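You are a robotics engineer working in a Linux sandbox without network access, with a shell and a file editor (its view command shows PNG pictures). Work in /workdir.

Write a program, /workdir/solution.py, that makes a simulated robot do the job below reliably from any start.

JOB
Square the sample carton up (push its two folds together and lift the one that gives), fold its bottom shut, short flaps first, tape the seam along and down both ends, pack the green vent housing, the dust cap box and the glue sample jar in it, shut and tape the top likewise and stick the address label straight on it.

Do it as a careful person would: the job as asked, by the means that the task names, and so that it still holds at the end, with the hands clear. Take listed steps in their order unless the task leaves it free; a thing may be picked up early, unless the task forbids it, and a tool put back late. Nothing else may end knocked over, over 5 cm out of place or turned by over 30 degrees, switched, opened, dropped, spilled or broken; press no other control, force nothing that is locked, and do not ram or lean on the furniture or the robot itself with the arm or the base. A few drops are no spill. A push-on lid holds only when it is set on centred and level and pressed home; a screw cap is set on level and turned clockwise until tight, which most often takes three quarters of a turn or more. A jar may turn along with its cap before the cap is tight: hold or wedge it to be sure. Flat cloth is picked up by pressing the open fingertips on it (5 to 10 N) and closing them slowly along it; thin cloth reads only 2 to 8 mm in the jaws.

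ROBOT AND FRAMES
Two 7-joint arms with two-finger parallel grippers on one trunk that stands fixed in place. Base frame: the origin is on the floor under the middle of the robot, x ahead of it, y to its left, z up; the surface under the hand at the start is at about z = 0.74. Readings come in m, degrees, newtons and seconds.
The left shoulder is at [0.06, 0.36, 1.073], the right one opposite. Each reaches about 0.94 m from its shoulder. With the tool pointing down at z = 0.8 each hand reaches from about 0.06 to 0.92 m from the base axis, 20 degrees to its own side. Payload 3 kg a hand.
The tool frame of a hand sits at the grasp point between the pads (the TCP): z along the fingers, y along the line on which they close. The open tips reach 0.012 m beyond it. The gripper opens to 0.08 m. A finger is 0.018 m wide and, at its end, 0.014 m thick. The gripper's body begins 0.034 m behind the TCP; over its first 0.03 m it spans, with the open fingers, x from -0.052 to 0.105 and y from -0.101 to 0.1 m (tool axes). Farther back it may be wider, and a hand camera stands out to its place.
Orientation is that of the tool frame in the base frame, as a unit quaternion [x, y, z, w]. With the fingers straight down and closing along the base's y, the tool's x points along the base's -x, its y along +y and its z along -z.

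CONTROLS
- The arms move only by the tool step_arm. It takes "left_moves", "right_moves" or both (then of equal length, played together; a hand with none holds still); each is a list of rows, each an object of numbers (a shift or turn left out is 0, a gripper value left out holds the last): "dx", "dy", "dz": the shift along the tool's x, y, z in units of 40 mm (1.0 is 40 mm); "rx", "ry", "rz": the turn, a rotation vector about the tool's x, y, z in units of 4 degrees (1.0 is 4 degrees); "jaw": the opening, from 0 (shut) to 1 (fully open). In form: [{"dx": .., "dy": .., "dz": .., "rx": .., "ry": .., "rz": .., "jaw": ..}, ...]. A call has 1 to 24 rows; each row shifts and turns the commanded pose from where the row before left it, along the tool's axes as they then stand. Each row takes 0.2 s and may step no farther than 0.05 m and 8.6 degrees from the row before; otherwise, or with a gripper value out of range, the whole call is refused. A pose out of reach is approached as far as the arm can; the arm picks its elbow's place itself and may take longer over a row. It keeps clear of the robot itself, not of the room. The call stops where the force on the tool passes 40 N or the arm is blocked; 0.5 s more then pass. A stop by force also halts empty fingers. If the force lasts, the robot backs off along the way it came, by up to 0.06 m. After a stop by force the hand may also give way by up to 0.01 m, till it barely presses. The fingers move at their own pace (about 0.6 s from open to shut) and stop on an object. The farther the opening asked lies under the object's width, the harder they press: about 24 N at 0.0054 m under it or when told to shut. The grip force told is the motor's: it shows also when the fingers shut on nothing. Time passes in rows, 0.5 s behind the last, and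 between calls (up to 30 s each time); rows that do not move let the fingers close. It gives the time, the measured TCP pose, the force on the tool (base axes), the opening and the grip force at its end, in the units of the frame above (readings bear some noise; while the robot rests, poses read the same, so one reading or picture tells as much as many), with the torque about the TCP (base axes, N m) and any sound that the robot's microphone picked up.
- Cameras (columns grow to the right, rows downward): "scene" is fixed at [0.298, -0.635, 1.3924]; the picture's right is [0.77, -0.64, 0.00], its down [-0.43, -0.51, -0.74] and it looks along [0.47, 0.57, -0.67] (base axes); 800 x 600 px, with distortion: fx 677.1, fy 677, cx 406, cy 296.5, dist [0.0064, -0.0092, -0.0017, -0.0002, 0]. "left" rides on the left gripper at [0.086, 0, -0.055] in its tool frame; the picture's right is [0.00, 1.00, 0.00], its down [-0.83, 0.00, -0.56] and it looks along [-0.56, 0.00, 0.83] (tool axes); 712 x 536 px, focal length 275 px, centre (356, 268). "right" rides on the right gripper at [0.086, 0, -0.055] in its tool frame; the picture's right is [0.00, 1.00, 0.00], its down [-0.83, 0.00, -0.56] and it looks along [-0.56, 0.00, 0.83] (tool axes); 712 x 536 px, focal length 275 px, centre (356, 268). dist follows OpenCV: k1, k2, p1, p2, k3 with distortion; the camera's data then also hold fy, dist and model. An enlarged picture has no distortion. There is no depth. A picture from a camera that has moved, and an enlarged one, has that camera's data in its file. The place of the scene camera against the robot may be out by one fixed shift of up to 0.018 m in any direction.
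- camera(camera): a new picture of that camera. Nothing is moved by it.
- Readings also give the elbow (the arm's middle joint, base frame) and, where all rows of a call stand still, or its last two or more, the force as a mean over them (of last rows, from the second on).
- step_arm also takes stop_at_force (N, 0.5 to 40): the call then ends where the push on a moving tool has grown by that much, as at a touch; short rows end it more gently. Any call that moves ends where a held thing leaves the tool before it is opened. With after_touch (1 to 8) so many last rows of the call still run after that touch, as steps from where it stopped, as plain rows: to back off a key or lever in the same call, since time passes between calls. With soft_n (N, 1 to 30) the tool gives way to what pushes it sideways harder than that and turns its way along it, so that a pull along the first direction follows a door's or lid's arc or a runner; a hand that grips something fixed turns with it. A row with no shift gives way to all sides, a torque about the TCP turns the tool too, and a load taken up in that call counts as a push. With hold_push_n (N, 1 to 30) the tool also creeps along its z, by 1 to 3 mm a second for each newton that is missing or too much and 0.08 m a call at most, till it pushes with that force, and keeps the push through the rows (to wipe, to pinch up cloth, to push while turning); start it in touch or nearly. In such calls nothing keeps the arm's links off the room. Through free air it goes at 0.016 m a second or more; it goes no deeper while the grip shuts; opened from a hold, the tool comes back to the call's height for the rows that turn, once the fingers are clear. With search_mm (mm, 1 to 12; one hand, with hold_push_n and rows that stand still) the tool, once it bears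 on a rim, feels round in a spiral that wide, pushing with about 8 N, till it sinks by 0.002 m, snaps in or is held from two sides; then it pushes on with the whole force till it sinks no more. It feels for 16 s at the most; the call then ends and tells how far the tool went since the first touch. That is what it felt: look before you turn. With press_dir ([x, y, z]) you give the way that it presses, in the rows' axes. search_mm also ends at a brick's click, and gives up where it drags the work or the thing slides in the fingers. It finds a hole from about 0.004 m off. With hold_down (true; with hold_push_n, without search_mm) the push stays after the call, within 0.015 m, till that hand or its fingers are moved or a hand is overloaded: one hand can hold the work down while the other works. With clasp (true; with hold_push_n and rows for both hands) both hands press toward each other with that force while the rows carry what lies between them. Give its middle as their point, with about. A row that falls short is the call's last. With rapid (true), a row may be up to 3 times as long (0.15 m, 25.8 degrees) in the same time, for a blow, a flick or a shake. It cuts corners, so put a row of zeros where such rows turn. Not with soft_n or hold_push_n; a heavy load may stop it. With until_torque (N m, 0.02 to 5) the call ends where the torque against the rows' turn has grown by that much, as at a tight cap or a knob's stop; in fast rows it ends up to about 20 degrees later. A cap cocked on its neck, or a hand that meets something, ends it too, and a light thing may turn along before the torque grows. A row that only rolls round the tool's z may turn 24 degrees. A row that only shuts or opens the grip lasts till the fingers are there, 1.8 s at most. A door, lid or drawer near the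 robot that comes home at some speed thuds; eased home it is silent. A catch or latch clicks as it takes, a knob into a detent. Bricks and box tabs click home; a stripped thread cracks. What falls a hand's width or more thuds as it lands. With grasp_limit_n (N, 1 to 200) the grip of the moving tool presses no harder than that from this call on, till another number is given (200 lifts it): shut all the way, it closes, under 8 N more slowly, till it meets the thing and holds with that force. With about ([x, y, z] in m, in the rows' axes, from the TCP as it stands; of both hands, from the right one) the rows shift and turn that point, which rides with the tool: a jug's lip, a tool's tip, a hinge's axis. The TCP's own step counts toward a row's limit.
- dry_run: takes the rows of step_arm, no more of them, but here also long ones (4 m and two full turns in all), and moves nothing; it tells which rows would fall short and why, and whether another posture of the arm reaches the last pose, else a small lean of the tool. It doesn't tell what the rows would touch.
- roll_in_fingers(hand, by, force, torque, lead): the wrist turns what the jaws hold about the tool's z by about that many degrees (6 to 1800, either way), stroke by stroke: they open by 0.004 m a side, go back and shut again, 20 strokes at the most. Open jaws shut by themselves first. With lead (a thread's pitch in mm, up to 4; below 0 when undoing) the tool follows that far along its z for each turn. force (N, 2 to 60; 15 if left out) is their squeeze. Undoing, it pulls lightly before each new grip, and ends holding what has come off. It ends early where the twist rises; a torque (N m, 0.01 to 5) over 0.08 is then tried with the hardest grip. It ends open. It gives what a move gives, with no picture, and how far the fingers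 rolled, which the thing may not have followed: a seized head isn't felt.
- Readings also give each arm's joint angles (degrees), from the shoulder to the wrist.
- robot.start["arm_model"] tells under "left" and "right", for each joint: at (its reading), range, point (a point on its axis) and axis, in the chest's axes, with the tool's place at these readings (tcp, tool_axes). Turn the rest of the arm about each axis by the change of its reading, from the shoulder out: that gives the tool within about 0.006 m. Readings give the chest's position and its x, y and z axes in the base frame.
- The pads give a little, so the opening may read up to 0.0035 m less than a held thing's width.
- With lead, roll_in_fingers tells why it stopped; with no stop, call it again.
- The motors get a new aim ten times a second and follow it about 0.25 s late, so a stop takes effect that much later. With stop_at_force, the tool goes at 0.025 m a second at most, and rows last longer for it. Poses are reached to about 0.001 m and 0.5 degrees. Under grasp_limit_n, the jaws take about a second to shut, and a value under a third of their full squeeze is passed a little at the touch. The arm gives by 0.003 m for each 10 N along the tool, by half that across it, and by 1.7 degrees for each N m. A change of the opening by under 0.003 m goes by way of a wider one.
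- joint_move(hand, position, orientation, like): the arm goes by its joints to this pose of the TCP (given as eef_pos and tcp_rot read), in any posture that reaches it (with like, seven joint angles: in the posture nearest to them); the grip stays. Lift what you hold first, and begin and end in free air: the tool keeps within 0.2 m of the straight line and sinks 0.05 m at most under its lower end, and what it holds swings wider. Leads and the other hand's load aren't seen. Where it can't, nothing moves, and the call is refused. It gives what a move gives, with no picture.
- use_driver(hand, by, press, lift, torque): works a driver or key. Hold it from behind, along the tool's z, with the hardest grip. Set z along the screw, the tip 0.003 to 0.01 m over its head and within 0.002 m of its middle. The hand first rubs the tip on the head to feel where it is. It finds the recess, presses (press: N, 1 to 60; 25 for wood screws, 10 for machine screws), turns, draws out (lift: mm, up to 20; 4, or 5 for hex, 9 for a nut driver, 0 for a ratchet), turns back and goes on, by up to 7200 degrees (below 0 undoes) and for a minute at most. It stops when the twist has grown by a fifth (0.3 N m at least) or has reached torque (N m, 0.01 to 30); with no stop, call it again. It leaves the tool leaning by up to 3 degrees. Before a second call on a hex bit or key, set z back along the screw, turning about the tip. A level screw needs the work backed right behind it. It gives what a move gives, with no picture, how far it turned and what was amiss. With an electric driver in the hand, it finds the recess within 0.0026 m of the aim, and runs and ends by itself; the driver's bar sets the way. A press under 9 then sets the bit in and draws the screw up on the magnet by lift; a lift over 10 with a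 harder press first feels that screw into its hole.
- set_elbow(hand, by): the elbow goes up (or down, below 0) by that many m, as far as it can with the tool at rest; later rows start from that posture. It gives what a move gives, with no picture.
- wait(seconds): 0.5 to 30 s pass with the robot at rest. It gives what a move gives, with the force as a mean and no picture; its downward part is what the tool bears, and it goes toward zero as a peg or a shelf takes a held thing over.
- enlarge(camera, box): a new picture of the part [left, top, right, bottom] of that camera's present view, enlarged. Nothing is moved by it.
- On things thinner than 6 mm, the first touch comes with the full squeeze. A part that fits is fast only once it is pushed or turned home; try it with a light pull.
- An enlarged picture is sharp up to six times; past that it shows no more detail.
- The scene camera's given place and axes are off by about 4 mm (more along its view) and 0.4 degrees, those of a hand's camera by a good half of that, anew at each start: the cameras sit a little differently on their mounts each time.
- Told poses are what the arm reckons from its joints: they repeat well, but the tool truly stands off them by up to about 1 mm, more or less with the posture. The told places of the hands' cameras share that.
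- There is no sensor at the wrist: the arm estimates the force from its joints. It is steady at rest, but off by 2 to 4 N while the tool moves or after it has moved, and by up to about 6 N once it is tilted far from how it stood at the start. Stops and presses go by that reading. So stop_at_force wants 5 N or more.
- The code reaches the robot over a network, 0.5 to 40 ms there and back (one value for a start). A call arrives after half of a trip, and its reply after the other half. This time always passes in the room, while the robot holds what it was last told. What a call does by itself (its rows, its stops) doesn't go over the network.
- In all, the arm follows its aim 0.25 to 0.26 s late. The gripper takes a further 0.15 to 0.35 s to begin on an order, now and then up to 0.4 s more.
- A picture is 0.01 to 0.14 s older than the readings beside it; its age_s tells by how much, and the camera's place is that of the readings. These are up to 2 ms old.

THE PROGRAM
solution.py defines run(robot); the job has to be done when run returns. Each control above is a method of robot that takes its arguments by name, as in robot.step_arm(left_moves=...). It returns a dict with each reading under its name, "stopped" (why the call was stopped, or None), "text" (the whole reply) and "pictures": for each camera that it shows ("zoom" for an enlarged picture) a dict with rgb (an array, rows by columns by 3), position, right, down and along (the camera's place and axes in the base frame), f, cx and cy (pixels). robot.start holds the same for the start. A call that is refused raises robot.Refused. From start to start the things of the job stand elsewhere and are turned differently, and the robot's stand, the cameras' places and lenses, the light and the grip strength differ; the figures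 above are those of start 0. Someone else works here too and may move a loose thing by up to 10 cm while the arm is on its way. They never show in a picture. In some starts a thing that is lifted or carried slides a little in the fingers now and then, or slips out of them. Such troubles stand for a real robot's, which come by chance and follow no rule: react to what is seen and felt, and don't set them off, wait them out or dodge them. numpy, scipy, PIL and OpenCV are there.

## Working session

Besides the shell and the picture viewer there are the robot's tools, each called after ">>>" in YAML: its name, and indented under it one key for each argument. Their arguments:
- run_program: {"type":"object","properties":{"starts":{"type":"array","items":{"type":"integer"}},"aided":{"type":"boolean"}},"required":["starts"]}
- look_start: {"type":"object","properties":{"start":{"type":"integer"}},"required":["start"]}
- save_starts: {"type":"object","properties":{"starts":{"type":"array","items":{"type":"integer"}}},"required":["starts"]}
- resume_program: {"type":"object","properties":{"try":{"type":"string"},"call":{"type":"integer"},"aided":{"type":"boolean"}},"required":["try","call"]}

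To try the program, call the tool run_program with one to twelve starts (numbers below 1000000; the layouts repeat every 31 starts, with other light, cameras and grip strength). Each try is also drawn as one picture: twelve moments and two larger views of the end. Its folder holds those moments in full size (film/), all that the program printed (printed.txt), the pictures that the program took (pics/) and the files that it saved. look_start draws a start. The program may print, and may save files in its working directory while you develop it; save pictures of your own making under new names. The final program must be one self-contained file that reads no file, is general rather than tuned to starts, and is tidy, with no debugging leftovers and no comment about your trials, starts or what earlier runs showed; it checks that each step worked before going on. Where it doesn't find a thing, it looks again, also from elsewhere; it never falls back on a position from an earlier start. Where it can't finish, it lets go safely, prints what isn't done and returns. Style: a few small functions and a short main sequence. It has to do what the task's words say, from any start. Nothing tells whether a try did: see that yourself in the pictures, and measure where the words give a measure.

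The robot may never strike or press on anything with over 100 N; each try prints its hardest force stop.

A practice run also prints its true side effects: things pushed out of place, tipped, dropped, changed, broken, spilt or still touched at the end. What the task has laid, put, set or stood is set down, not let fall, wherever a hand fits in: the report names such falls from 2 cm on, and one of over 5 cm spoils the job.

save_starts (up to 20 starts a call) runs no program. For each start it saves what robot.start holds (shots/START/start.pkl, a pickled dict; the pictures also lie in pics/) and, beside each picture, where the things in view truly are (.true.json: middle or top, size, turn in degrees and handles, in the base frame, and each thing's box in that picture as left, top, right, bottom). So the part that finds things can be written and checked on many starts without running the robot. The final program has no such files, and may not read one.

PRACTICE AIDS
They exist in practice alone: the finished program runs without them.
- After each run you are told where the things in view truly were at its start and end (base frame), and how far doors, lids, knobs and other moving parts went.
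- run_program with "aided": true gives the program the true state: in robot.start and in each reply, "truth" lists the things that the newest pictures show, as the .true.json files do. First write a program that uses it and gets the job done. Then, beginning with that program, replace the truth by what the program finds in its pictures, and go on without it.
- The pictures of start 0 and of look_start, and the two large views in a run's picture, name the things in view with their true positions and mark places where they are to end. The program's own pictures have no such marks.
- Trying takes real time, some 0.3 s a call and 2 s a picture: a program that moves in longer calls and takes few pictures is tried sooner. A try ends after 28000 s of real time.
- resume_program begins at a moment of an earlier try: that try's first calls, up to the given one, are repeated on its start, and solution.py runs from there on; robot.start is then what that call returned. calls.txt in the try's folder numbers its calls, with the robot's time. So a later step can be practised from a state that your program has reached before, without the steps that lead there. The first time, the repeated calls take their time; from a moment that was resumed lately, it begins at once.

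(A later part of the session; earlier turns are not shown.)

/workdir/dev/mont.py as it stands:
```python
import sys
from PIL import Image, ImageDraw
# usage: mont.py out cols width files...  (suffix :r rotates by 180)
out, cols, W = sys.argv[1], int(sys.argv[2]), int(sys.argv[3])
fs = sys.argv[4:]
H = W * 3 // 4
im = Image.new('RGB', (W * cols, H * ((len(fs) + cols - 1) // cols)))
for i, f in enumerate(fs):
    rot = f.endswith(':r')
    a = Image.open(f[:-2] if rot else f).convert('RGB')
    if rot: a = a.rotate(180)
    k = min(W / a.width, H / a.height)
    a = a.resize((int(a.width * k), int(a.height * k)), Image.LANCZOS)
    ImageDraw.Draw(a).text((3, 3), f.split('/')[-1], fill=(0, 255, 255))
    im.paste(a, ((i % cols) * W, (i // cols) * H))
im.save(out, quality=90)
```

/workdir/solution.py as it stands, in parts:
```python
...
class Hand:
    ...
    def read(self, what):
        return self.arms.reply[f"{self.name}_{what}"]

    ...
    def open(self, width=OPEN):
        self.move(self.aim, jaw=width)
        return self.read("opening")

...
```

View /workdir/v/m.jpg

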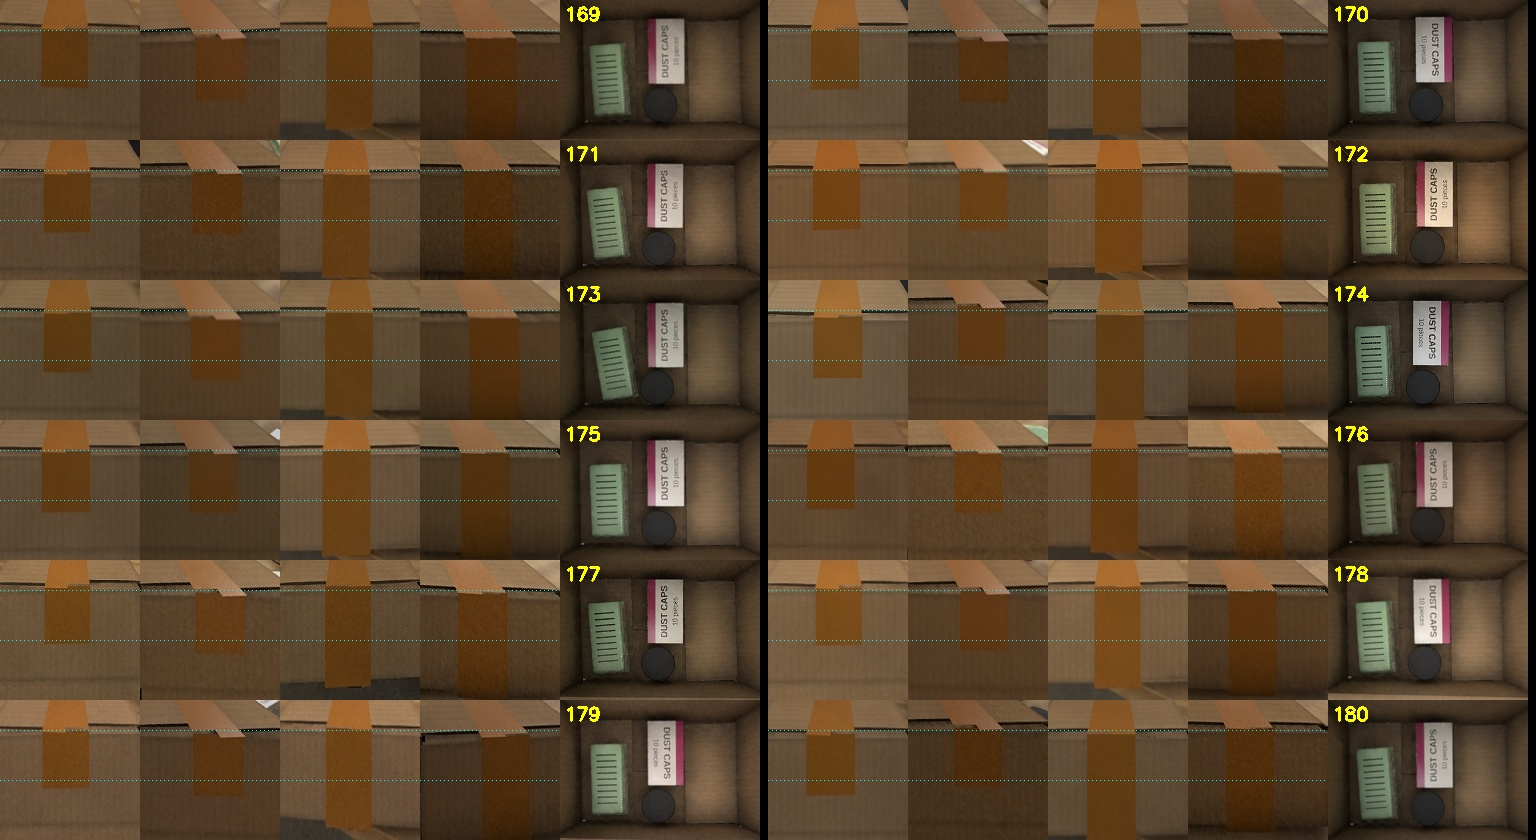

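```bash
cd /workdir && python3 - <<'EOF'
import glob,re,collections
T=collections.defaultdict(list)
for D in sorted(glob.glob('runs/0[6-8]*')):
    m=re.search(r'(\d+)_start(\d+)',D)
    if not m: continue
    try: n=len(open(D+'/calls.txt').readlines()); p=open(D+'/printed.txt').read()
    except: continue
    if n<250 or m[1]=='081' or 'DROPS.update' in open(D+'/solution.py').read(): continue
    T[int(m[2])%31].append(f"{m[1]}:{m[2]}"+"*"*len(re.findall('left the tool|slipped',p)))
for k in sorted(T): print(k,*T[k])
EOF
python3 dev/mont.py v/m.jpg 4 400 runs/082_start172/film/0[0-7]*.png
```

```text
0 079:155*** 080:155
1 076:125* 079:156
2 079:157
3 078:127* 079:158
4 079:159
5 076:129 079:160
7 076:131
8 076:132
9 078:133
11 072:104 078:135
14 067:45 070:45 073:107 082:169
15 082:170
16 082:171
17 073:110 082:172
18 082:173**
19 076:143** 082:174****
20 073:113 082:175
21 082:176
22 082:177
23 082:178
24 076:148 082:179*
25 082:180
26 076:150
27 079:151
28 079:152
29 079:153
```

View /workdir/v/m.jpg

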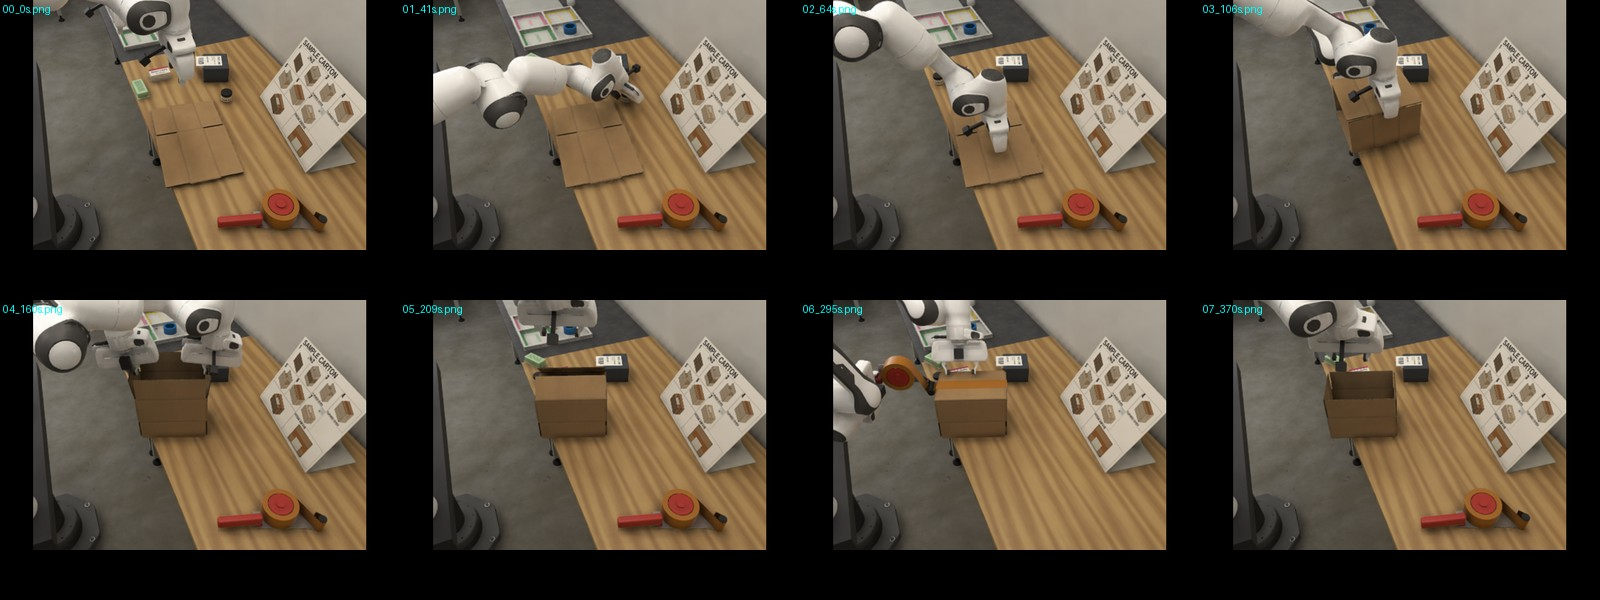

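```bash
cd /workdir && ./mk see
```

```text
(no output)
```

>>> run_program:
  starts: [172,174,185,186,187,188,189,192,196,198,199,205]
  aided: true

```text
start 172: the program ran to its end; ended at 806 s after 357 calls; force stops 0; side effects: none; picture: runs/083_start172/film.png
truly, at the start (base frame, m): sample carton middle [0.687, -0.195, 0.742], turned -98.0 degrees; green vent housing middle [0.57, 0.078, 0.755], turned -88.0 degrees; sample carton inside top [0.643, -0.189, 0.823], turned -98.0 degrees; dust cap box middle [0.677, 0.145, 0.758], turned -1.0 degrees; glue sample jar middle [0.888, -0.111, 0.762], turned -27.0 degrees; address label middle [0.89, 0.084, 0.815], turned -110.0 degrees; sample carton back bottom flap middle [0.574, -0.341, 0.751], turned to 0.0 degrees (shut 90.0, open 0.0); sample carton back wall middle [0.665, -0.353, 0.751], turned to 178.0 degrees (shut 90.0, open 0.0); sample carton right bottom flap middle [0.573, -0.381, 0.745], turned to -0.0 degrees (shut 90.0, open 0.0); sample carton right wall middle [0.659, -0.393, 0.745], turned to 2.0 degrees (shut 90.0, open 0.0); sample carton front bottom flap middle [0.597, -0.182, 0.742], turned to 0.0 degrees (shut 90.0, open 0.0); sample carton left bottom flap middle [0.606, -0.143, 0.748], turned to 0.0 degrees (shut 90.0, open 0.0); sample carton left wall middle [0.693, -0.155, 0.748], turned to 2.0 degrees (shut 90.0, open 0.0); sample carton back top flap middle [0.755, -0.366, 0.751], turned to 0.0 degrees (shut 90.0, open 0.0); sample carton right top flap middle [0.746, -0.405, 0.745], turned to -0.0 degrees (shut 90.0, open 0.0); sample carton front top flap middle [0.778, -0.208, 0.742], turned to 0.0 degrees (shut 90.0, open 0.0)
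truly, at the end (base frame, m): sample carton middle [0.614, -0.237, 0.792], turned 158.0 degrees; address label middle [0.634, -0.119, 0.845], turned -112.0 degrees; red tape gun middle [0.791, -0.66, 0.769], turned -14.0 degrees; sample carton front top flap middle [0.629, -0.199, 0.843], turned to 90.2 degrees (shut 90.0, open 0.0)
truly, parts that move: sample carton back bottom flap turns from 90 (shut) to 0 (open) degrees: 0 at the start, 0 to 90.3 on the way, 90 at the end; sample carton back wall turns from 90 (shut) to 0 (open) degrees: 178 at the start, 47.7 to 178 on the way, 90.5 at the end; sample carton right bottom flap turns from 90 (shut) to 0 (open) degrees: -0 at the start, -7.7 to 148.7 on the way, 89.7 at the end; sample carton right wall turns from 90 (shut) to 0 (open) degrees: 2 at the start, 2 to 132.3 on the way, 89.5 at the end; sample carton front bottom flap turns from 90 (shut) to 0 (open) degrees: 0 at the start, 0 to 90.3 on the way, 90 at the end; sample carton left bottom flap turns from 90 (shut) to 0 (open) degrees: 0 at the start, -7.5 to 143.8 on the way, 89.7 at the end; sample carton left wall turns from 90 (shut) to 0 (open) degrees: 2 at the start, 2 to 132.3 on the way, 89.5 at the end; sample carton back top flap turns from 90 (shut) to 0 (open) degrees: 0 at the start, -87.3 to 90.3 on the way, 90.3 at the end
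Trouble: a pose is out of reach.

start 174: the program ran to its end; ended at 842 s after 381 calls; force stops 0; side effects: none; picture: runs/083_start174/film.png
truly, at the start (base frame, m): sample carton middle [0.73, -0.24, 0.742], turned -90.0 degrees; green vent housing middle [0.609, -0.048, 0.755], turned 126.0 degrees; sample carton inside top [0.685, -0.24, 0.823], turned -90.0 degrees; dust cap box middle [0.743, 0.07, 0.758], turned -106.0 degrees; glue sample jar middle [0.731, -0.074, 0.762], turned 154.0 degrees; address label middle [0.86, 0.01, 0.815], turned -90.0 degrees; sample carton back bottom flap middle [0.639, -0.4, 0.751], turned to 0.0 degrees (shut 90.0, open 0.0); sample carton right bottom flap middle [0.643, -0.44, 0.745], turned to -0.0 degrees (shut 90.0, open 0.0); sample carton front bottom flap middle [0.639, -0.24, 0.742], turned to 0.0 degrees (shut 90.0, open 0.0); sample carton left bottom flap middle [0.643, -0.2, 0.748], turned to 0.0 degrees (shut 90.0, open 0.0); sample carton back wall middle [0.73, -0.4, 0.751], turned to 178.0 degrees (shut 90.0, open 0.0); sample carton right wall middle [0.73, -0.44, 0.745], turned to 2.0 degrees (shut 90.0, open 0.0); sample carton left wall middle [0.73, -0.2, 0.748], turned to 2.0 degrees (shut 90.0, open 0.0); label feeder middle [0.886, 0.01, 0.777], turned -90.0 degrees
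truly, at the end (base frame, m): sample carton middle [0.615, -0.236, 0.792], turned 160.0 degrees; address label middle [0.635, -0.118, 0.845], turned -110.0 degrees; red tape gun middle [0.761, -0.665, 0.769], turned 10.0 degrees; sample carton front top flap middle [0.628, -0.197, 0.843], turned to 90.2 degrees (shut 90.0, open 0.0)
truly, parts that move: sample carton back bottom flap turns from 90 (shut) to 0 (open) degrees: 0 at the start, 0 to 90.3 on the way, 90 at the end; sample carton right bottom flap turns from 90 (shut) to 0 (open) degrees: -0 at the start, -7.7 to 147.1 on the way, 89.7 at the end; sample carton front bottom flap turns from 90 (shut) to 0 (open) degrees: 0 at the start, 0 to 90.3 on the way, 90 at the end; sample carton left bottom flap turns from 90 (shut) to 0 (open) degrees: 0 at the start, -7.7 to 142.3 on the way, 89.7 at the end; sample carton back wall turns from 90 (shut) to 0 (open) degrees: 178 at the start, 48.4 to 178 on the way, 90.3 at the end; sample carton right wall turns from 90 (shut) to 0 (open) degrees: 2 at the start, 2 to 131.6 on the way, 89.7 at the end; sample carton left wall turns from 90 (shut) to 0 (open) degrees: 2 at the start, 2 to 131.6 on the way, 89.7 at the end; sample carton back top flap turns from 90 (shut) to 0 (open) degrees: 0 at the start, -86.2 to 90.3 on the way, 90.3 at the end
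Trouble: stopped in row 3 (left hand): the held thing left the tool; the commanded pose is now the measured one.

start 185: the program ran to its end; ended at 845 s after 368 calls; force stops 0; side effects: none; picture: runs/083_start185/film.png
truly, at the start (base frame, m): sample carton middle [0.716, -0.231, 0.742], turned -75.0 degrees; green vent housing middle [0.597, 0.045, 0.755], turned 101.0 degrees; sample carton inside top [0.673, -0.243, 0.823], turned -75.0 degrees; dust cap box middle [0.623, 0.172, 0.758], turned -31.0 degrees; glue sample jar middle [0.641, -0.059, 0.762], turned 84.0 degrees; address label middle [0.885, 0.101, 0.815], turned -79.0 degrees; sample carton front bottom flap middle [0.627, -0.255, 0.742], turned to 0.0 degrees (shut 90.0, open 0.0); sample carton left bottom flap middle [0.621, -0.215, 0.748], turned to 0.0 degrees (shut 90.0, open 0.0); sample carton back bottom flap middle [0.668, -0.409, 0.751], turned to 0.0 degrees (shut 90.0, open 0.0); sample carton right bottom flap middle [0.682, -0.447, 0.745], turned to -0.0 degrees (shut 90.0, open 0.0); sample carton left wall middle [0.705, -0.192, 0.748], turned to 2.0 degrees (shut 90.0, open 0.0); sample carton back wall middle [0.757, -0.386, 0.751], turned to 178.0 degrees (shut 90.0, open 0.0); label feeder middle [0.91, 0.106, 0.777], turned -79.0 degrees; sample carton right wall middle [0.767, -0.425, 0.745], turned to 2.0 degrees (shut 90.0, open 0.0); sample carton left top flap middle [0.79, -0.17, 0.748], turned to 0.0 degrees (shut 90.0, open 0.0); sample carton front top flap middle [0.804, -0.208, 0.742], turned to 0.0 degrees (shut 90.0, open 0.0)
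truly, at the end (base frame, m): sample carton middle [0.619, -0.224, 0.871], turned -18.0 degrees; green vent housing middle [0.602, 0.305, 0.755], turned 120.0 degrees; dust cap box middle [0.623, 0.172, 0.758], turned -31.0 degrees; glue sample jar middle [0.722, 0.28, 0.762], turned 136.0 degrees; address label middle [0.885, 0.101, 0.815], turned -79.0 degrees; sample carton front bottom flap middle [0.629, -0.193, 0.947], turned to 53.1 degrees (shut 90.0, open 0.0); sample carton front top flap middle [0.619, -0.224, 0.78], turned to -0.5 degrees (shut 90.0, open 0.0)
truly, parts that move: sample carton front bottom flap turns from 90 (shut) to 0 (open) degrees: 0 at the start, -0.5 to 90.3 on the way, 53.1 at the end; sample carton left bottom flap turns from 90 (shut) to 0 (open) degrees: 0 at the start, -7.9 to 147.3 on the way, 90 at the end; sample carton back bottom flap turns from 90 (shut) to 0 (open) degrees: 0 at the start, -0.5 to 90.3 on the way, 53.3 at the end; sample carton right bottom flap turns from 90 (shut) to 0 (open) degrees: -0 at the start, -7.7 to 147.2 on the way, 90 at the end; sample carton left wall turns from 90 (shut) to 0 (open) degrees: 2 at the start, 2 to 130.8 on the way, 87.6 at the end; sample carton back wall turns from 90 (shut) to 0 (open) degrees: 178 at the start, 49.2 to 178 on the way, 92.4 at the end; sample carton right wall turns from 90 (shut) to 0 (open) degrees: 2 at the start, 2 to 130.8 on the way, 87.6 at the end; sample carton left top flap turns from 90 (shut) to 0 (open) degrees: 0 at the start, 0 to 0 on the way, 0 at the end
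Trouble: the tape gun has slipped out of the fingers.
Trouble: could not lay the tape gun ready.
Trouble: a pose is out of reach.
Trouble: a pose is out of reach.
Stopped: tape seam does not work. Not done: tape the bottom, turn the carton over, pack the goods, fold the top, tape the top, stick the label on.

start 186: the program ran to its end; ended at 702 s after 321 calls; force stops 0; side effects: none; picture: runs/083_start186/film.png
truly, at the start (base frame, m): sample carton middle [0.687, -0.116, 0.742], turned -81.0 degrees; green vent housing middle [0.735, 0.186, 0.755], turned 8.0 degrees; sample carton inside top [0.643, -0.123, 0.823], turned -81.0 degrees; dust cap box middle [0.666, 0.298, 0.758], turned 162.0 degrees; glue sample jar middle [0.674, 0.067, 0.762], turned 147.0 degrees; address label middle [0.888, 0.16, 0.815], turned -78.0 degrees; sample carton back bottom flap middle [0.621, -0.288, 0.751], turned to 0.0 degrees (shut 90.0, open 0.0); sample carton right bottom flap middle [0.631, -0.328, 0.745], turned to -0.0 degrees (shut 90.0, open 0.0); sample carton front bottom flap middle [0.596, -0.131, 0.742], turned to 0.0 degrees (shut 90.0, open 0.0); sample carton left bottom flap middle [0.594, -0.09, 0.748], turned to 0.0 degrees (shut 90.0, open 0.0); sample carton back wall middle [0.711, -0.274, 0.751], turned to 178.0 degrees (shut 90.0, open 0.0); sample carton right wall middle [0.718, -0.314, 0.745], turned to 2.0 degrees (shut 90.0, open 0.0); sample carton left wall middle [0.68, -0.077, 0.748], turned to 2.0 degrees (shut 90.0, open 0.0); sample carton back top flap middle [0.802, -0.26, 0.751], turned to 0.0 degrees (shut 90.0, open 0.0); sample carton right top flap middle [0.804, -0.3, 0.745], turned to -0.0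 degrees (shut 90.0, open 0.0); sample carton front top flap middle [0.777, -0.102, 0.742], turned to 0.0 degrees (shut 90.0, open 0.0)
truly, at the end (base frame, m): sample carton middle [0.615, -0.236, 0.792], turned 160.0 degrees; green vent housing middle [0.564, -0.146, 0.762], turned 75.0 degrees; sample carton inside top [0.643, -0.159, 0.748], turned 160.0 degrees; dust cap box middle [0.655, -0.136, 0.761], turned -109.0 degrees; glue sample jar middle [0.62, -0.203, 0.766], turned -74.0 degrees; address label middle [0.888, 0.16, 0.815], turned -78.0 degrees; sample carton front top flap middle [0.604, -0.266, 0.869], turned to -50.9 degrees (shut 90.0, open 0.0); red tape gun middle [0.725, -0.525, 0.769], turned 8.0 degrees
truly, parts that move: sample carton back bottom flap turns from 90 (shut) to 0 (open) degrees: 0 at the start, 0 to 90.3 on the way, 90 at the end; sample carton right bottom flap turns from 90 (shut) to 0 (open) degrees: -0 at the start, -7.9 to 147 on the way, 89.7 at the end; sample carton front bottom flap turns from 90 (shut) to 0 (open) degrees: 0 at the start, 0 to 90.3 on the way, 90 at the end; sample carton left bottom flap turns from 90 (shut) to 0 (open) degrees: 0 at the start, -8.1 to 145.6 on the way, 89.7 at the end; sample carton back wall turns from 90 (shut) to 0 (open) degrees: 178 at the start, 48.2 to 178 on the way, 90.7 at the end; sample carton right wall turns from 90 (shut) to 0 (open) degrees: 2 at the start, 2 to 131.8 on the way, 89.3 at the end; sample carton left wall turns from 90 (shut) to 0 (open) degrees: 2 at the start, 2 to 131.8 on the way, 89.3 at the end; sample carton back top flap turns from 90 (shut) to 0 (open) degrees: 0 at the start, -87.2 to 1.8 on the way, -50.4 at the end
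Trouble: stopped in row 4 (left hand): the held thing left the tool; the commanded pose is now the measured one.
Trouble: the short flaps do not stay down.
Trouble: the short flaps do not stay down.
Trouble: the short flaps do not stay down.
Trouble: the short flaps do not stay down.
Stopped: fold short flaps does not work. Not done: fold the top, tape the top, stick the label on.

start 187: the program ran to its end; ended at 768 s after 341 calls; force stops 0; side effects: none; picture: runs/083_start187/film.png
truly, at the start (base frame, m): sample carton middle [0.685, -0.221, 0.742], turned -98.0 degrees; green vent housing middle [0.614, -0.007, 0.755], turned 123.0 degrees; sample carton inside top [0.641, -0.214, 0.823], turned -98.0 degrees; dust cap box middle [0.693, 0.135, 0.758], turned -78.0 degrees; glue sample jar middle [0.745, -0.044, 0.762], turned 81.0 degrees; address label middle [0.889, 0.071, 0.815], turned -102.0 degrees; sample carton back bottom flap middle [0.573, -0.366, 0.751], turned to 0.0 degrees (shut 90.0, open 0.0); sample carton right bottom flap middle [0.571, -0.407, 0.745], turned to -0.0 degrees (shut 90.0, open 0.0); sample carton front bottom flap middle [0.595, -0.208, 0.742], turned to 0.0 degrees (shut 90.0, open 0.0); sample carton left bottom flap middle [0.604, -0.169, 0.748], turned to 0.0 degrees (shut 90.0, open 0.0); sample carton back wall middle [0.663, -0.379, 0.751], turned to 178.0 degrees (shut 90.0, open 0.0); label feeder middle [0.914, 0.066, 0.777], turned -102.0 degrees; sample carton right wall middle [0.657, -0.419, 0.745], turned to 2.0 degrees (shut 90.0, open 0.0); sample carton left wall middle [0.691, -0.181, 0.748], turned to 2.0 degrees (shut 90.0, open 0.0)
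truly, at the end (base frame, m): sample carton middle [0.619, -0.236, 0.792], turned 160.0 degrees; address label middle [0.64, -0.119, 0.845], turned -110.0 degrees; red tape gun middle [0.747, -0.641, 0.769], turned 17.0 degrees; sample carton front top flap middle [0.633, -0.198, 0.843], turned to 90.2 degrees (shut 90.0, open 0.0)
truly, parts that move: sample carton back bottom flap turns from 90 (shut) to 0 (open) degrees: 0 at the start, 0 to 90.3 on the way, 90 at the end; sample carton right bottom flap turns from 90 (shut) to 0 (open) degrees: -0 at the start, -7.7 to 146.9 on the way, 89.7 at the end; sample carton front bottom flap turns from 90 (shut) to 0 (open) degrees: 0 at the start, 0 to 90.3 on the way, 90 at the end; sample carton left bottom flap turns from 90 (shut) to 0 (open) degrees: 0 at the start, -7.6 to 146 on the way, 89.7 at the end; sample carton back wall turns from 90 (shut) to 0 (open) degrees: 178 at the start, 48.4 to 178 on the way, 90.3 at the end; sample carton right wall turns from 90 (shut) to 0 (open) degrees: 2 at the start, 2 to 131.6 on the way, 89.7 at the end; sample carton left wall turns from 90 (shut) to 0 (open) degrees: 2 at the start, 2 to 131.6 on the way, 89.7 at the end; sample carton back top flap turns from 90 (shut) to 0 (open) degrees: 0 at the start, -86.3 to 90.3 on the way, 90.3 at the end

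start 188: the program ran to its end; ended at 387 s after 183 calls; force stops 0; side effects: none; picture: runs/083_start188/film.png
truly, at the start (base frame, m): sample carton middle [0.677, -0.232, 0.742], turned -64.0 degrees; green vent housing middle [0.605, 0.016, 0.755], turned 62.0 degrees; sample carton inside top [0.637, -0.251, 0.823], turned -64.0 degrees; dust cap box middle [0.685, 0.141, 0.758], turned 8.0 degrees; glue sample jar middle [0.706, -0.003, 0.762], turned 80.0 degrees; address label middle [0.891, -0.01, 0.815], turned -57.0 degrees; sample carton left bottom flap middle [0.581, -0.234, 0.748], turned to 0.0 degrees (shut 90.0, open 0.0); sample carton front bottom flap middle [0.595, -0.272, 0.742], turned to 0.0 degrees (shut 90.0, open 0.0); sample carton back bottom flap middle [0.666, -0.415, 0.751], turned to 0.0 degrees (shut 90.0, open 0.0); sample carton left wall middle [0.659, -0.196, 0.748], turned to 2.0 degrees (shut 90.0, open 0.0)
truly, at the end (base frame, m): sample carton middle [0.628, -0.241, 0.871], turned -15.0 degrees; green vent housing middle [0.603, 0.305, 0.755], turned 120.0 degrees; dust cap box middle [0.685, 0.141, 0.758], turned 8.0 degrees; glue sample jar middle [0.58, 0.187, 0.762], turned 73.0 degrees; address label middle [0.891, -0.01, 0.815], turned -57.0 degrees; sample carton front bottom flap middle [0.636, -0.209, 0.946], turned to 53.3 degrees (shut 90.0, open 0.0); sample carton front top flap middle [0.628, -0.24, 0.78], turned to 1.1 degrees (shut 90.0, open 0.0); sample carton left bottom flap middle [0.573, -0.142, 0.919], turned to 88.8 degrees (shut 90.0, open 0.0)
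truly, parts that move: sample carton left bottom flap turns from 90 (shut) to 0 (open) degrees: 0 at the start, -7.5 to 145.2 on the way, 88.8 at the end; sample carton front bottom flap turns from 90 (shut) to 0 (open) degrees: 0 at the start, -1.5 to 90.3 on the way, 53.3 at the end; sample carton back bottom flap turns from 90 (shut) to 0 (open) degrees: 0 at the start, -1.5 to 90.3 on the way, 53.1 at the end; sample carton left wall turns from 90 (shut) to 0 (open) degrees: 2 at the start, 2 to 130.5 on the way, 88.1 at the end; sample carton back wall turns from 90 (shut) to 0 (open) degrees: 178 at the start, 49.5 to 178 on the way, 92 at the end; sample carton back top flap turns from 90 (shut) to 0 (open) degrees: 0 at the start, 0 to 2.1 on the way, 2.1 at the end; sample carton front top flap turns from 90 (shut) to 0 (open) degrees: 0 at the start, -0.5 to 2.5 on the way, 1.1 at the end; sample carton left top flap turns from 90 (shut) to 0 (open) degrees: 0 at the start, 0 to 0 on the way, 0 at the end
Trouble: the tape gun has slipped out of the fingers.
Trouble: stopped in row 15 (right hand): the arm was blocked (forearm on something outside); the commanded pose is now the measured one.
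Trouble: stopped in row 15 (right hand): the arm was blocked (forearm on something outside); the commanded pose is now the measured one.
Trouble: stopped in row 15 (right hand): the arm was blocked (forearm on something outside); the commanded pose is now the measured one.
Stopped: tape seam does not work. Not done: tape the bottom, turn the carton over, pack the goods, fold the top, tape the top, stick the label on.

start 189: the program ran to its end; ended at 819 s after 367 calls; force stops 0; side effects: none; picture: runs/083_start189/film.png
truly, at the start (base frame, m): sample carton middle [0.674, -0.219, 0.742], turned -83.0 degrees; green vent housing middle [0.757, -0.021, 0.755], turned -141.0 degrees; sample carton inside top [0.629, -0.224, 0.823], turned -83.0 degrees; dust cap box middle [0.732, 0.163, 0.758], turned -107.0 degrees; glue sample jar middle [0.613, 0.22, 0.762], turned 107.0 degrees; address label middle [0.915, 0.064, 0.815], turned -96.0 degrees; sample carton front bottom flap middle [0.583, -0.23, 0.742], turned to 0.0 degrees (shut 90.0, open 0.0); sample carton back bottom flap middle [0.602, -0.388, 0.751], turned to 0.0 degrees (shut 90.0, open 0.0); sample carton left bottom flap middle [0.582, -0.189, 0.748], turned to 0.0 degrees (shut 90.0, open 0.0); sample carton right bottom flap middle [0.61, -0.428, 0.745], turned to -0.0 degrees (shut 90.0, open 0.0); sample carton back wall middle [0.692, -0.378, 0.751], turned to 178.0 degrees (shut 90.0, open 0.0); sample carton left wall middle [0.669, -0.179, 0.748], turned to 2.0 degrees (shut 90.0, open 0.0); sample carton right wall middle [0.697, -0.418, 0.745], turned to 2.0 degrees (shut 90.0, open 0.0); sample carton front top flap middle [0.764, -0.208, 0.742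], turned to 0.0 degrees (shut 90.0, open 0.0); sample carton left top flap middle [0.756, -0.169, 0.748], turned to 0.0 degrees (shut 90.0, open 0.0); sample carton back top flap middle [0.783, -0.367, 0.751], turned to 0.0 degrees (shut 90.0, open 0.0)
truly, at the end (base frame, m): sample carton middle [0.612, -0.237, 0.792], turned 159.0 degrees; address label middle [0.639, -0.122, 0.845], turned -111.0 degrees; sample carton front top flap middle [0.626, -0.199, 0.843], turned to 90.2 degrees (shut 90.0, open 0.0)
truly, parts that move: sample carton front bottom flap turns from 90 (shut) to 0 (open) degrees: 0 at the start, 0 to 90.3 on the way, 90 at the end; sample carton back bottom flap turns from 90 (shut) to 0 (open) degrees: 0 at the start, 0 to 90.3 on the way, 90 at the end; sample carton left bottom flap turns from 90 (shut) to 0 (open) degrees: 0 at the start, -8 to 144.7 on the way, 89.7 at the end; sample carton right bottom flap turns from 90 (shut) to 0 (open) degrees: -0 at the start, -7.6 to 147.4 on the way, 89.7 at the end; sample carton back wall turns from 90 (shut) to 0 (open) degrees: 178 at the start, 48.9 to 178 on the way, 90.6 at the end; sample carton left wall turns from 90 (shut) to 0 (open) degrees: 2 at the start, 2 to 131.1 on the way, 89.4 at the end; sample carton right wall turns from 90 (shut) to 0 (open) degrees: 2 at the start, 2 to 131.1 on the way, 89.4 at the end; sample carton front top flap turns from 90 (shut) to 0 (open) degrees: 0 at the start, -86.6 to 90.3 on the way, 90.2 at the end

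start 192: the program ran to its end; ended at 755 s after 334 calls; force stops 0; side effects: none; picture: runs/083_start192/film.png
truly, at the start (base frame, m): sample carton middle [0.73, -0.19, 0.742], turned -90.0 degrees; green vent housing middle [0.613, 0.167, 0.755], turned -53.0 degrees; sample carton inside top [0.685, -0.19, 0.823], turned -90.0 degrees; dust cap box middle [0.622, 0.051, 0.758], turned 28.0 degrees; glue sample jar middle [0.728, 0.115, 0.762], turned -151.0 degrees; address label middle [0.86, 0.06, 0.815], turned -90.0 degrees; sample carton front bottom flap middle [0.639, -0.19, 0.742], turned to 0.0 degrees (shut 90.0, open 0.0); sample carton left bottom flap middle [0.643, -0.15, 0.748], turned to 0.0 degrees (shut 90.0, open 0.0); sample carton back bottom flap middle [0.639, -0.35, 0.751], turned to 0.0 degrees (shut 90.0, open 0.0); label feeder middle [0.886, 0.06, 0.777], turned -90.0 degrees; sample carton right bottom flap middle [0.642, -0.39, 0.745], turned to -0.0 degrees (shut 90.0, open 0.0); sample carton left wall middle [0.73, -0.15, 0.748], turned to 2.0 degrees (shut 90.0, open 0.0); sample carton back wall middle [0.73, -0.35, 0.751], turned to 178.0 degrees (shut 90.0, open 0.0)
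truly, at the end (base frame, m): sample carton middle [0.611, -0.238, 0.792], turned 158.0 degrees; address label middle [0.642, -0.122, 0.845], turned -112.0 degrees; red tape gun middle [0.767, -0.612, 0.769], turned 11.0 degrees; sample carton front top flap middle [0.626, -0.2, 0.843], turned to 90.1 degrees (shut 90.0, open 0.0)
truly, parts that move: sample carton front bottom flap turns from 90 (shut) to 0 (open) degrees: 0 at the start, 0 to 90.3 on the way, 90 at the end; sample carton left bottom flap turns from 90 (shut) to 0 (open) degrees: 0 at the start, -7.6 to 146.1 on the way, 89.7 at the end; sample carton back bottom flap turns from 90 (shut) to 0 (open) degrees: 0 at the start, 0 to 90.3 on the way, 90 at the end; sample carton right bottom flap turns from 90 (shut) to 0 (open) degrees: -0 at the start, -7.7 to 146.3 on the way, 89.7 at the end; sample carton left wall turns from 90 (shut) to 0 (open) degrees: 2 at the start, 2 to 130.5 on the way, 89.4 at the end; sample carton back wall turns from 90 (shut) to 0 (open) degrees: 178 at the start, 49.5 to 178 on the way, 90.6 at the end; sample carton right wall turns from 90 (shut) to 0 (open) degrees: 2 at the start, 2 to 130.5 on the way, 89.4 at the end; sample carton back top flap turns from 90 (shut) to 0 (open) degrees: 0 at the start, -86.9 to 90.3 on the way, 90.3 at the end

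start 196: the program ran to its end; ended at 786 s after 348 calls; force stops 0; side effects: none; picture: runs/083_start196/film.png
truly, at the start (base frame, m): sample carton middle [0.73, -0.14, 0.742], turned -90.0 degrees; green vent housing middle [0.597, 0.074, 0.755], turned 50.0 degrees; sample carton inside top [0.685, -0.14, 0.823], turned -90.0 degrees; dust cap box middle [0.662, 0.222, 0.758], turned -145.0 degrees; glue sample jar middle [0.755, 0.127, 0.762], turned 84.0 degrees; address label middle [0.86, 0.11, 0.815], turned -90.0 degrees; sample carton back bottom flap middle [0.639, -0.3, 0.751], turned to 0.0 degrees (shut 90.0, open 0.0); sample carton front bottom flap middle [0.639, -0.14, 0.742], turned to 0.0 degrees (shut 90.0, open 0.0); sample carton left bottom flap middle [0.643, -0.1, 0.748], turned to 0.0 degrees (shut 90.0, open 0.0); sample carton right bottom flap middle [0.643, -0.34, 0.745], turned to -0.0 degrees (shut 90.0, open 0.0); sample carton back wall middle [0.73, -0.3, 0.751], turned to 178.0 degrees (shut 90.0, open 0.0); sample carton left wall middle [0.73, -0.1, 0.748], turned to 2.0 degrees (shut 90.0, open 0.0); sample carton right wall middle [0.73, -0.34, 0.745], turned to 2.0 degrees (shut 90.0, open 0.0); sample carton back top flap middle [0.821, -0.3, 0.751], turned to 0.0 degrees (shut 90.0, open 0.0); label feeder middle [0.886, 0.11, 0.777], turned -90.0 degrees; sample carton front top flap middle [0.821, -0.14, 0.742], turned to 0.0 degrees (shut 90.0, open 0.0)
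truly, at the end (base frame, m): sample carton middle [0.615, -0.236, 0.792], turned 159.0 degrees; address label middle [0.634, -0.115, 0.845], turned -111.0 degrees; red tape gun middle [0.76, -0.565, 0.769], turned 11.0 degrees; sample carton front top flap middle [0.63, -0.197, 0.843], turned to 90.1 degrees (shut 90.0, open 0.0)
truly, parts that move: sample carton back bottom flap turns from 90 (shut) to 0 (open) degrees: 0 at the start, 0 to 90.3 on the way, 90 at the end; sample carton front bottom flap turns from 90 (shut) to 0 (open) degrees: 0 at the start, 0 to 90.3 on the way, 90 at the end; sample carton left bottom flap turns from 90 (shut) to 0 (open) degrees: 0 at the start, -7.6 to 145.9 on the way, 89.7 at the end; sample carton right bottom flap turns from 90 (shut) to 0 (open) degrees: -0 at the start, -7.8 to 146.9 on the way, 89.7 at the end; sample carton back wall turns from 90 (shut) to 0 (open) degrees: 178 at the start, 49.5 to 178 on the way, 90.4 at the end; sample carton left wall turns from 90 (shut) to 0 (open) degrees: 2 at the start, 2 to 130.5 on the way, 89.6 at the end; sample carton right wall turns from 90 (shut) to 0 (open) degrees: 2 at the start, 2 to 130.5 on the way, 89.6 at the end; sample carton back top flap turns from 90 (shut) to 0 (open) degrees: 0 at the start, -86.7 to 90.3 on the way, 90.3 at the end

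start 198: the program ran to its end; ended at 815 s after 369 calls; force stops 0; side effects: none; picture: runs/083_start198/film.png
truly, at the start (base frame, m): green vent housing middle [0.618, 0.028, 0.755], turned 47.0 degrees; sample carton inside top [0.685, -0.24, 0.823], turned -90.0 degrees; dust cap box middle [0.704, -0.077, 0.758], turned 6.0 degrees; glue sample jar middle [0.797, 0.133, 0.762], turned 37.0 degrees; address label middle [0.86, 0.01, 0.815], turned -90.0 degrees; sample carton back bottom flap middle [0.639, -0.4, 0.751], turned to 0.0 degrees (shut 90.0, open 0.0); sample carton front bottom flap middle [0.639, -0.24, 0.742], turned to 0.0 degrees (shut 90.0, open 0.0); sample carton left bottom flap middle [0.642, -0.2, 0.748], turned to 0.0 degrees (shut 90.0, open 0.0); sample carton back wall middle [0.73, -0.4, 0.751], turned to 178.0 degrees (shut 90.0, open 0.0); sample carton left wall middle [0.73, -0.2, 0.748], turned to 2.0 degrees (shut 90.0, open 0.0); sample carton back top flap middle [0.821, -0.4, 0.751], turned to 0.0 degrees (shut 90.0, open 0.0); sample carton front top flap middle [0.821, -0.24, 0.742], turned to 0.0 degrees (shut 90.0, open 0.0); sample carton left top flap middle [0.817, -0.2, 0.748], turned to 0.0 degrees (shut 90.0, open 0.0)
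truly, at the end (base frame, m): sample carton middle [0.613, -0.241, 0.792], turned 159.0 degrees; address label middle [0.634, -0.122, 0.845], turned -111.0 degrees; red tape gun middle [0.761, -0.665, 0.769], turned 10.0 degrees; sample carton front top flap middle [0.628, -0.203, 0.843], turned to 90.2 degrees (shut 90.0, open 0.0)
truly, parts that move: sample carton back bottom flap turns from 90 (shut) to 0 (open) degrees: 0 at the start, 0 to 90.3 on the way, 90 at the end; sample carton front bottom flap turns from 90 (shut) to 0 (open) degrees: 0 at the start, 0 to 90.3 on the way, 90 at the end; sample carton left bottom flap turns from 90 (shut) to 0 (open) degrees: 0 at the start, -7.7 to 146.3 on the way, 89.7 at the end; sample carton back wall turns from 90 (shut) to 0 (open) degrees: 178 at the start, 49.3 to 178 on the way, 90.8 at the end; sample carton left wall turns from 90 (shut) to 0 (open) degrees: 2 at the start, 2 to 130.7 on the way, 89.2 at the end; sample carton back top flap turns from 90 (shut) to 0 (open) degrees: 0 at the start, -87.1 to 90.3 on the way, 90.3 at the end; sample carton front top flap turns from 90 (shut) to 0 (open) degrees: 0 at the start, -87.2 to 90.3 on the way, 90.2 at the end; sample carton left top flap turns from 90 (shut) to 0 (open) degrees: 0 at the start, -7.8 to 147.6 on the way, 90 at the end
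Trouble: stopped in row 7 (left hand): the held thing left the tool; the commanded pose is now the measured one.

start 199: the program ran to its end; ended at 823 s after 367 calls; force stops 0; side effects: none; picture: runs/083_start199/film.png
truly, at the start (base frame, m): sample carton middle [0.73, -0.29, 0.742], turned -90.0 degrees; green vent housing middle [0.6, -0.129, 0.755], turned 168.0 degrees; sample carton inside top [0.685, -0.29, 0.823], turned -90.0 degrees; dust cap box middle [0.758, 0.014, 0.758], turned -143.0 degrees; glue sample jar middle [0.713, -0.133, 0.762], turned -180.0 degrees; address label middle [0.86, -0.04, 0.815], turned -90.0 degrees; sample carton back bottom flap middle [0.639, -0.45, 0.751], turned to 0.0 degrees (shut 90.0, open 0.0); sample carton front bottom flap middle [0.639, -0.29, 0.742], turned to 0.0 degrees (shut 90.0, open 0.0); sample carton right bottom flap middle [0.643, -0.49, 0.745], turned to -0.0 degrees (shut 90.0, open 0.0); sample carton left bottom flap middle [0.643, -0.25, 0.748], turned to 0.0 degrees (shut 90.0, open 0.0); sample carton back wall middle [0.73, -0.45, 0.751], turned to 178.0 degrees (shut 90.0, open 0.0); sample carton left wall middle [0.73, -0.25, 0.748], turned to 2.0 degrees (shut 90.0, open 0.0); sample carton back top flap middle [0.821, -0.45, 0.751], turned to 0.0 degrees (shut 90.0, open 0.0)
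truly, at the end (base frame, m): sample carton middle [0.617, -0.236, 0.792], turned 160.0 degrees; address label middle [0.638, -0.118, 0.845], turned -110.0 degrees; red tape gun middle [0.762, -0.71, 0.769], turned 11.0 degrees; sample carton front top flap middle [0.631, -0.198, 0.843], turned to 90.2 degrees (shut 90.0, open 0.0)
truly, parts that move: sample carton back bottom flap turns from 90 (shut) to 0 (open) degrees: 0 at the start, 0 to 90.3 on the way, 90 at the end; sample carton front bottom flap turns from 90 (shut) to 0 (open) degrees: 0 at the start, 0 to 90.3 on the way, 90 at the end; sample carton right bottom flap turns from 90 (shut) to 0 (open) degrees: -0 at the start, -7.8 to 148.4 on the way, 89.8 at the end; sample carton left bottom flap turns from 90 (shut) to 0 (open) degrees: 0 at the start, -7.7 to 147.5 on the way, 89.7 at the end; sample carton back wall turns from 90 (shut) to 0 (open) degrees: 178 at the start, 49.6 to 178 on the way, 90.3 at the end; sample carton left wall turns from 90 (shut) to 0 (open) degrees: 2 at the start, 2 to 130.4 on the way, 89.7 at the end; sample carton back top flap turns from 90 (shut) to 0 (open) degrees: 0 at the start, -87 to 90.3 on the way, 90.3 at the end; sample carton front top flap turns from 90 (shut) to 0 (open) degrees: 0 at the start, -86.5 to 90.3 on the way, 90.2 at the end

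start 205: the program ran to its end; ended at 802 s after 360 calls; force stops 0; side effects: none; picture: runs/083_start205/film.png
truly, at the start (base frame, m): sample carton middle [0.73, -0.24, 0.742], turned -90.0 degrees; green vent housing middle [0.609, -0.048, 0.755], turned 126.0 degrees; sample carton inside top [0.685, -0.24, 0.823], turned -90.0 degrees; dust cap box middle [0.743, 0.07, 0.758], turned -106.0 degrees; glue sample jar middle [0.731, -0.074, 0.762], turned 154.0 degrees; address label middle [0.86, 0.01, 0.815], turned -90.0 degrees; sample carton back bottom flap middle [0.639, -0.4, 0.751], turned to 0.0 degrees (shut 90.0, open 0.0); sample carton front bottom flap middle [0.639, -0.24, 0.742], turned to 0.0 degrees (shut 90.0, open 0.0); sample carton left bottom flap middle [0.643, -0.2, 0.748], turned to 0.0 degrees (shut 90.0, open 0.0); sample carton right bottom flap middle [0.643, -0.44, 0.745], turned to -0.0 degrees (shut 90.0, open 0.0); sample carton back wall middle [0.73, -0.4, 0.751], turned to 178.0 degrees (shut 90.0, open 0.0); sample carton left wall middle [0.73, -0.2, 0.748], turned to 2.0 degrees (shut 90.0, open 0.0); sample carton right wall middle [0.73, -0.44, 0.745], turned to 2.0 degrees (shut 90.0, open 0.0); sample carton back top flap middle [0.821, -0.4, 0.751], turned to 0.0 degrees (shut 90.0, open 0.0); sample carton front top flap middle [0.821, -0.24, 0.742], turned to 0.0 degrees (shut 90.0, open 0.0); sample carton left top flap middle [0.817, -0.2, 0.748], turned to 0.0 degrees (shut 90.0, open 0.0)
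truly, at the end (base frame, m): sample carton middle [0.611, -0.239, 0.792], turned 158.0 degrees; address label middle [0.638, -0.124, 0.845], turned -113.0 degrees; red tape gun middle [0.762, -0.663, 0.769], turned 11.0 degrees; sample carton front top flap middle [0.627, -0.201, 0.843], turned to 90.2 degrees (shut 90.0, open 0.0)
truly, parts that move: sample carton back bottom flap turns from 90 (shut) to 0 (open) degrees: 0 at the start, 0 to 90.3 on the way, 90 at the end; sample carton front bottom flap turns from 90 (shut) to 0 (open) degrees: 0 at the start, 0 to 90.3 on the way, 90 at the end; sample carton left bottom flap turns from 90 (shut) to 0 (open) degrees: 0 at the start, -7.9 to 145.9 on the way, 89.7 at the end; sample carton right bottom flap turns from 90 (shut) to 0 (open) degrees: -0 at the start, -7.5 to 147.9 on the way, 89.7 at the end; sample carton back wall turns from 90 (shut) to 0 (open) degrees: 178 at the start, 48.1 to 178 on the way, 90.7 at the end; sample carton left wall turns from 90 (shut) to 0 (open) degrees: 2 at the start, 2 to 131.9 on the way, 89.3 at the end; sample carton right wall turns from 90 (shut) to 0 (open) degrees: 2 at the start, 2 to 131.9 on the way, 89.3 at the end; sample carton back top flap turns from 90 (shut) to 0 (open) degrees: 0 at the start, -87.1 to 90.3 on the way, 90.3 at the end
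```

```bash
cd /workdir; ./fl 083_start185 75 260 'poke|topple|turn_gun' | grep -v "rise<\|see carton" | cut -c1-170 | head -40; echo; ./fl 083_start188 65 125 'poke|slide|topple|turn_gun' | grep -v "rise<\|see carton" | cut -c1-170 | head -20; echo; grep "see flap" runs/083*/log.txt | awk -F'[:/ ]+' '{a[$2]=a[$2]" "$NF} END{for(k in a) print k,a[k]}' | sort; grep -h "^   inside" runs/083_start186/log.txt; ./fl 083_start186 225 262 'fold_short' | cut -c1-200 | head -14
```

```text
   see flap 90.0
   see flap 88.0
== tape the bottom (call 82)
  90 see tape gun 770,-630,3 err 0,1,0 | 0.85
  92 see tape gun 769,-631,4 err -1,1,0 | 0.80
   ! 99 straighten_gun<tape_seam stopped in row 10 (right hand): the held thing left the tool
   TROUBLE the tape gun has slipped out of the fingers
   JOINT_MOVE 106 left -15,-10,-4,132,-1,58,-63
   FALLEN tape gun True on its side at 798,-375,740,163 true 845,-389,789,164 tilt 90
#122 270s travel R[797,-376,910] e0,0,0 F-1,0,0 o0.0
   ! 123 slide<draw_gun_out stopped in row 19 (right hand): the force on the tool changed by as much as was asked
   FALLEN tape gun True on its side at 809,-523,740,165 true 856,-536,789,165 tilt 90
#142 320s travel R[809,-523,909] e1,0,-1 F-1,0,0 o0.0
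   ! 143 slide<draw_gun_out stopped in row 19 (right hand): the force on the tool changed by as much as was asked
   FALLEN tape gun True on its side at 831,-549,740,170 true 873,-556,789,170 tilt 90
#161 365s travel R[825,-551,908] e-1,0,-1 F-1,1,-1 o0.0
   ! 162 slide<draw_gun_out stopped in row 17 (right hand): the force on the tool changed by as much as was asked
   JOINT_MOVE 171 right -17,-7,-6,129,0,58,-68
   FALLEN tape gun True on its side at 836,-549,740,173 true 886,-556,789,174 tilt 90
#181 411s travel R[832,-551,909] e0,0,0 F0,1,-1 o0.0
   ! 182 slide<draw_gun_out stopped in row 16 (right hand): the force on the tool changed by as much as was asked
   JOINT_MOVE 191 right -18,-7,-5,129,0,58,-68
   FALLEN tape gun True on its side at 852,-551,740,-180 true 901,-551,789,-179 tilt 90
#201 460s travel R[847,-553,908] e-1,0,-1 F0,0,-1 o0.0
   ! 202 slide<draw_gun_out stopped in row 18 (right hand): the force on the tool changed by as much as was asked
   JOINT_MOVE 211 right -17,-7,-6,128,-1,59,-68
   FALLEN tape gun True on its side at 868,-556,740,-178 true 917,-555,789,-178 tilt 90
#221 509s travel R[863,-558,909] e-1,1,0 F0,0,-1 o0.0
   ! 222 slide<draw_gun_out stopped in row 19 (right hand): the force on the tool changed by as much as was asked
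   JOINT_MOVE 231 right -18,-7,-6,128,-1,58,-68
   FALLEN tape gun True on its side at 881,-558,740,-174 true 932,-552,789,-174 tilt 90
#241 559s travel R[877,-560,911] e1,-1,2 F1,2,1 o0.0
   ! 242 slide<draw_gun_out stopped in row 20 (right hand): the force on the tool changed by as much as was asked
   JOINT_MOVE 251 right -21,-7,-2,128,0,59,-68
   FALLEN tape gun True on its side at 900,-557,740,-173 true 950,-551,789,-173 tilt 90

== fold the bottom (call 70)
   see flap 92.0
   see flap 94.0
== tape the bottom (call 84)
  92 see tape gun 891,-612,8 err 0,1,0 | 0.85
  94 see tape gun 890,-613,9 err -1,1,1 | 0.78
   ! 103 tape_far_end<tape_seam stopped in row 3 (right hand): the held thing left the tool
   TROUBLE the tape gun has slipped out of the fingers
   JOINT_MOVE 110 left -15,-10,-4,131,-1,58,-64
   FALLEN tape gun True upturned at 902,-343,740,106 true 910,-389,767,105 tilt 176

083_start172  88.0 88.0 86.0 90.0
083_start174  88.0 88.0 86.0 90.0
083_start185  90.0 88.0
083_start186  88.0 88.0 74.0 72.0 74.0 76.0
083_start187  88.0 88.0 82.0 88.0
083_start188  92.0 94.0
083_start189  88.0 88.0 84.0 90.0
083_start192  88.0 86.0 86.0 88.0
083_start196  88.0 90.0 86.0 88.0
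083_start198  92.0 92.0 86.0 88.0
083_start199  88.0 90.0 84.0 88.0
083_start205  88.0 90.0 84.0 90.0
   inside vent housing at 569,-147,746,78 true 571,-148,762,78 tilt 0 rel -14,76
   inside dust cap box at 657,-137,746,-109 true 659,-136,762,-109 tilt 0 rel 26,-4
   inside glue jar at 622,-203,746,8 true 623,-203,766,-75 tilt 0 rel -48,7
   inside dust cap box at 657,-137,746,-109 true 659,-136,762,-109 tilt 0 rel 26,-4
  231 see glue jar 581,216,-0 err -1,0,25 | 1.00
  233 see glue jar 580,216,8 err -1,1,33 | 1.00
   ! 241 set_down_inside<carry_in stopped in row 10 (left hand): the force on the tool changed by as much as was asked
   inside glue jar at 622,-203,746,8 true 623,-203,766,-75 tilt 0 rel -48,7
   see carton 0.94 off 1,-1,-0.2
== fold the top (call 255)
#256 554s travel L[506,-109,952] e1,0,0 F0,0,0 o0.0
#257 555s fold_short_flaps L[478,-99,896] e0,0,0 F0,-1,1 o0.0
#258 556s fold_short_flaps L[477,-99,896] e-1,0,0 F-2,-1,0 o79.8
#260 563s fold_short_flaps L[510,-111,826] e4,-1,4 F7,-4,5 o80.1
#262 575s fold_short_flaps L[510,-111,866] e-1,0,0 F0,-1,1 o80.1
```

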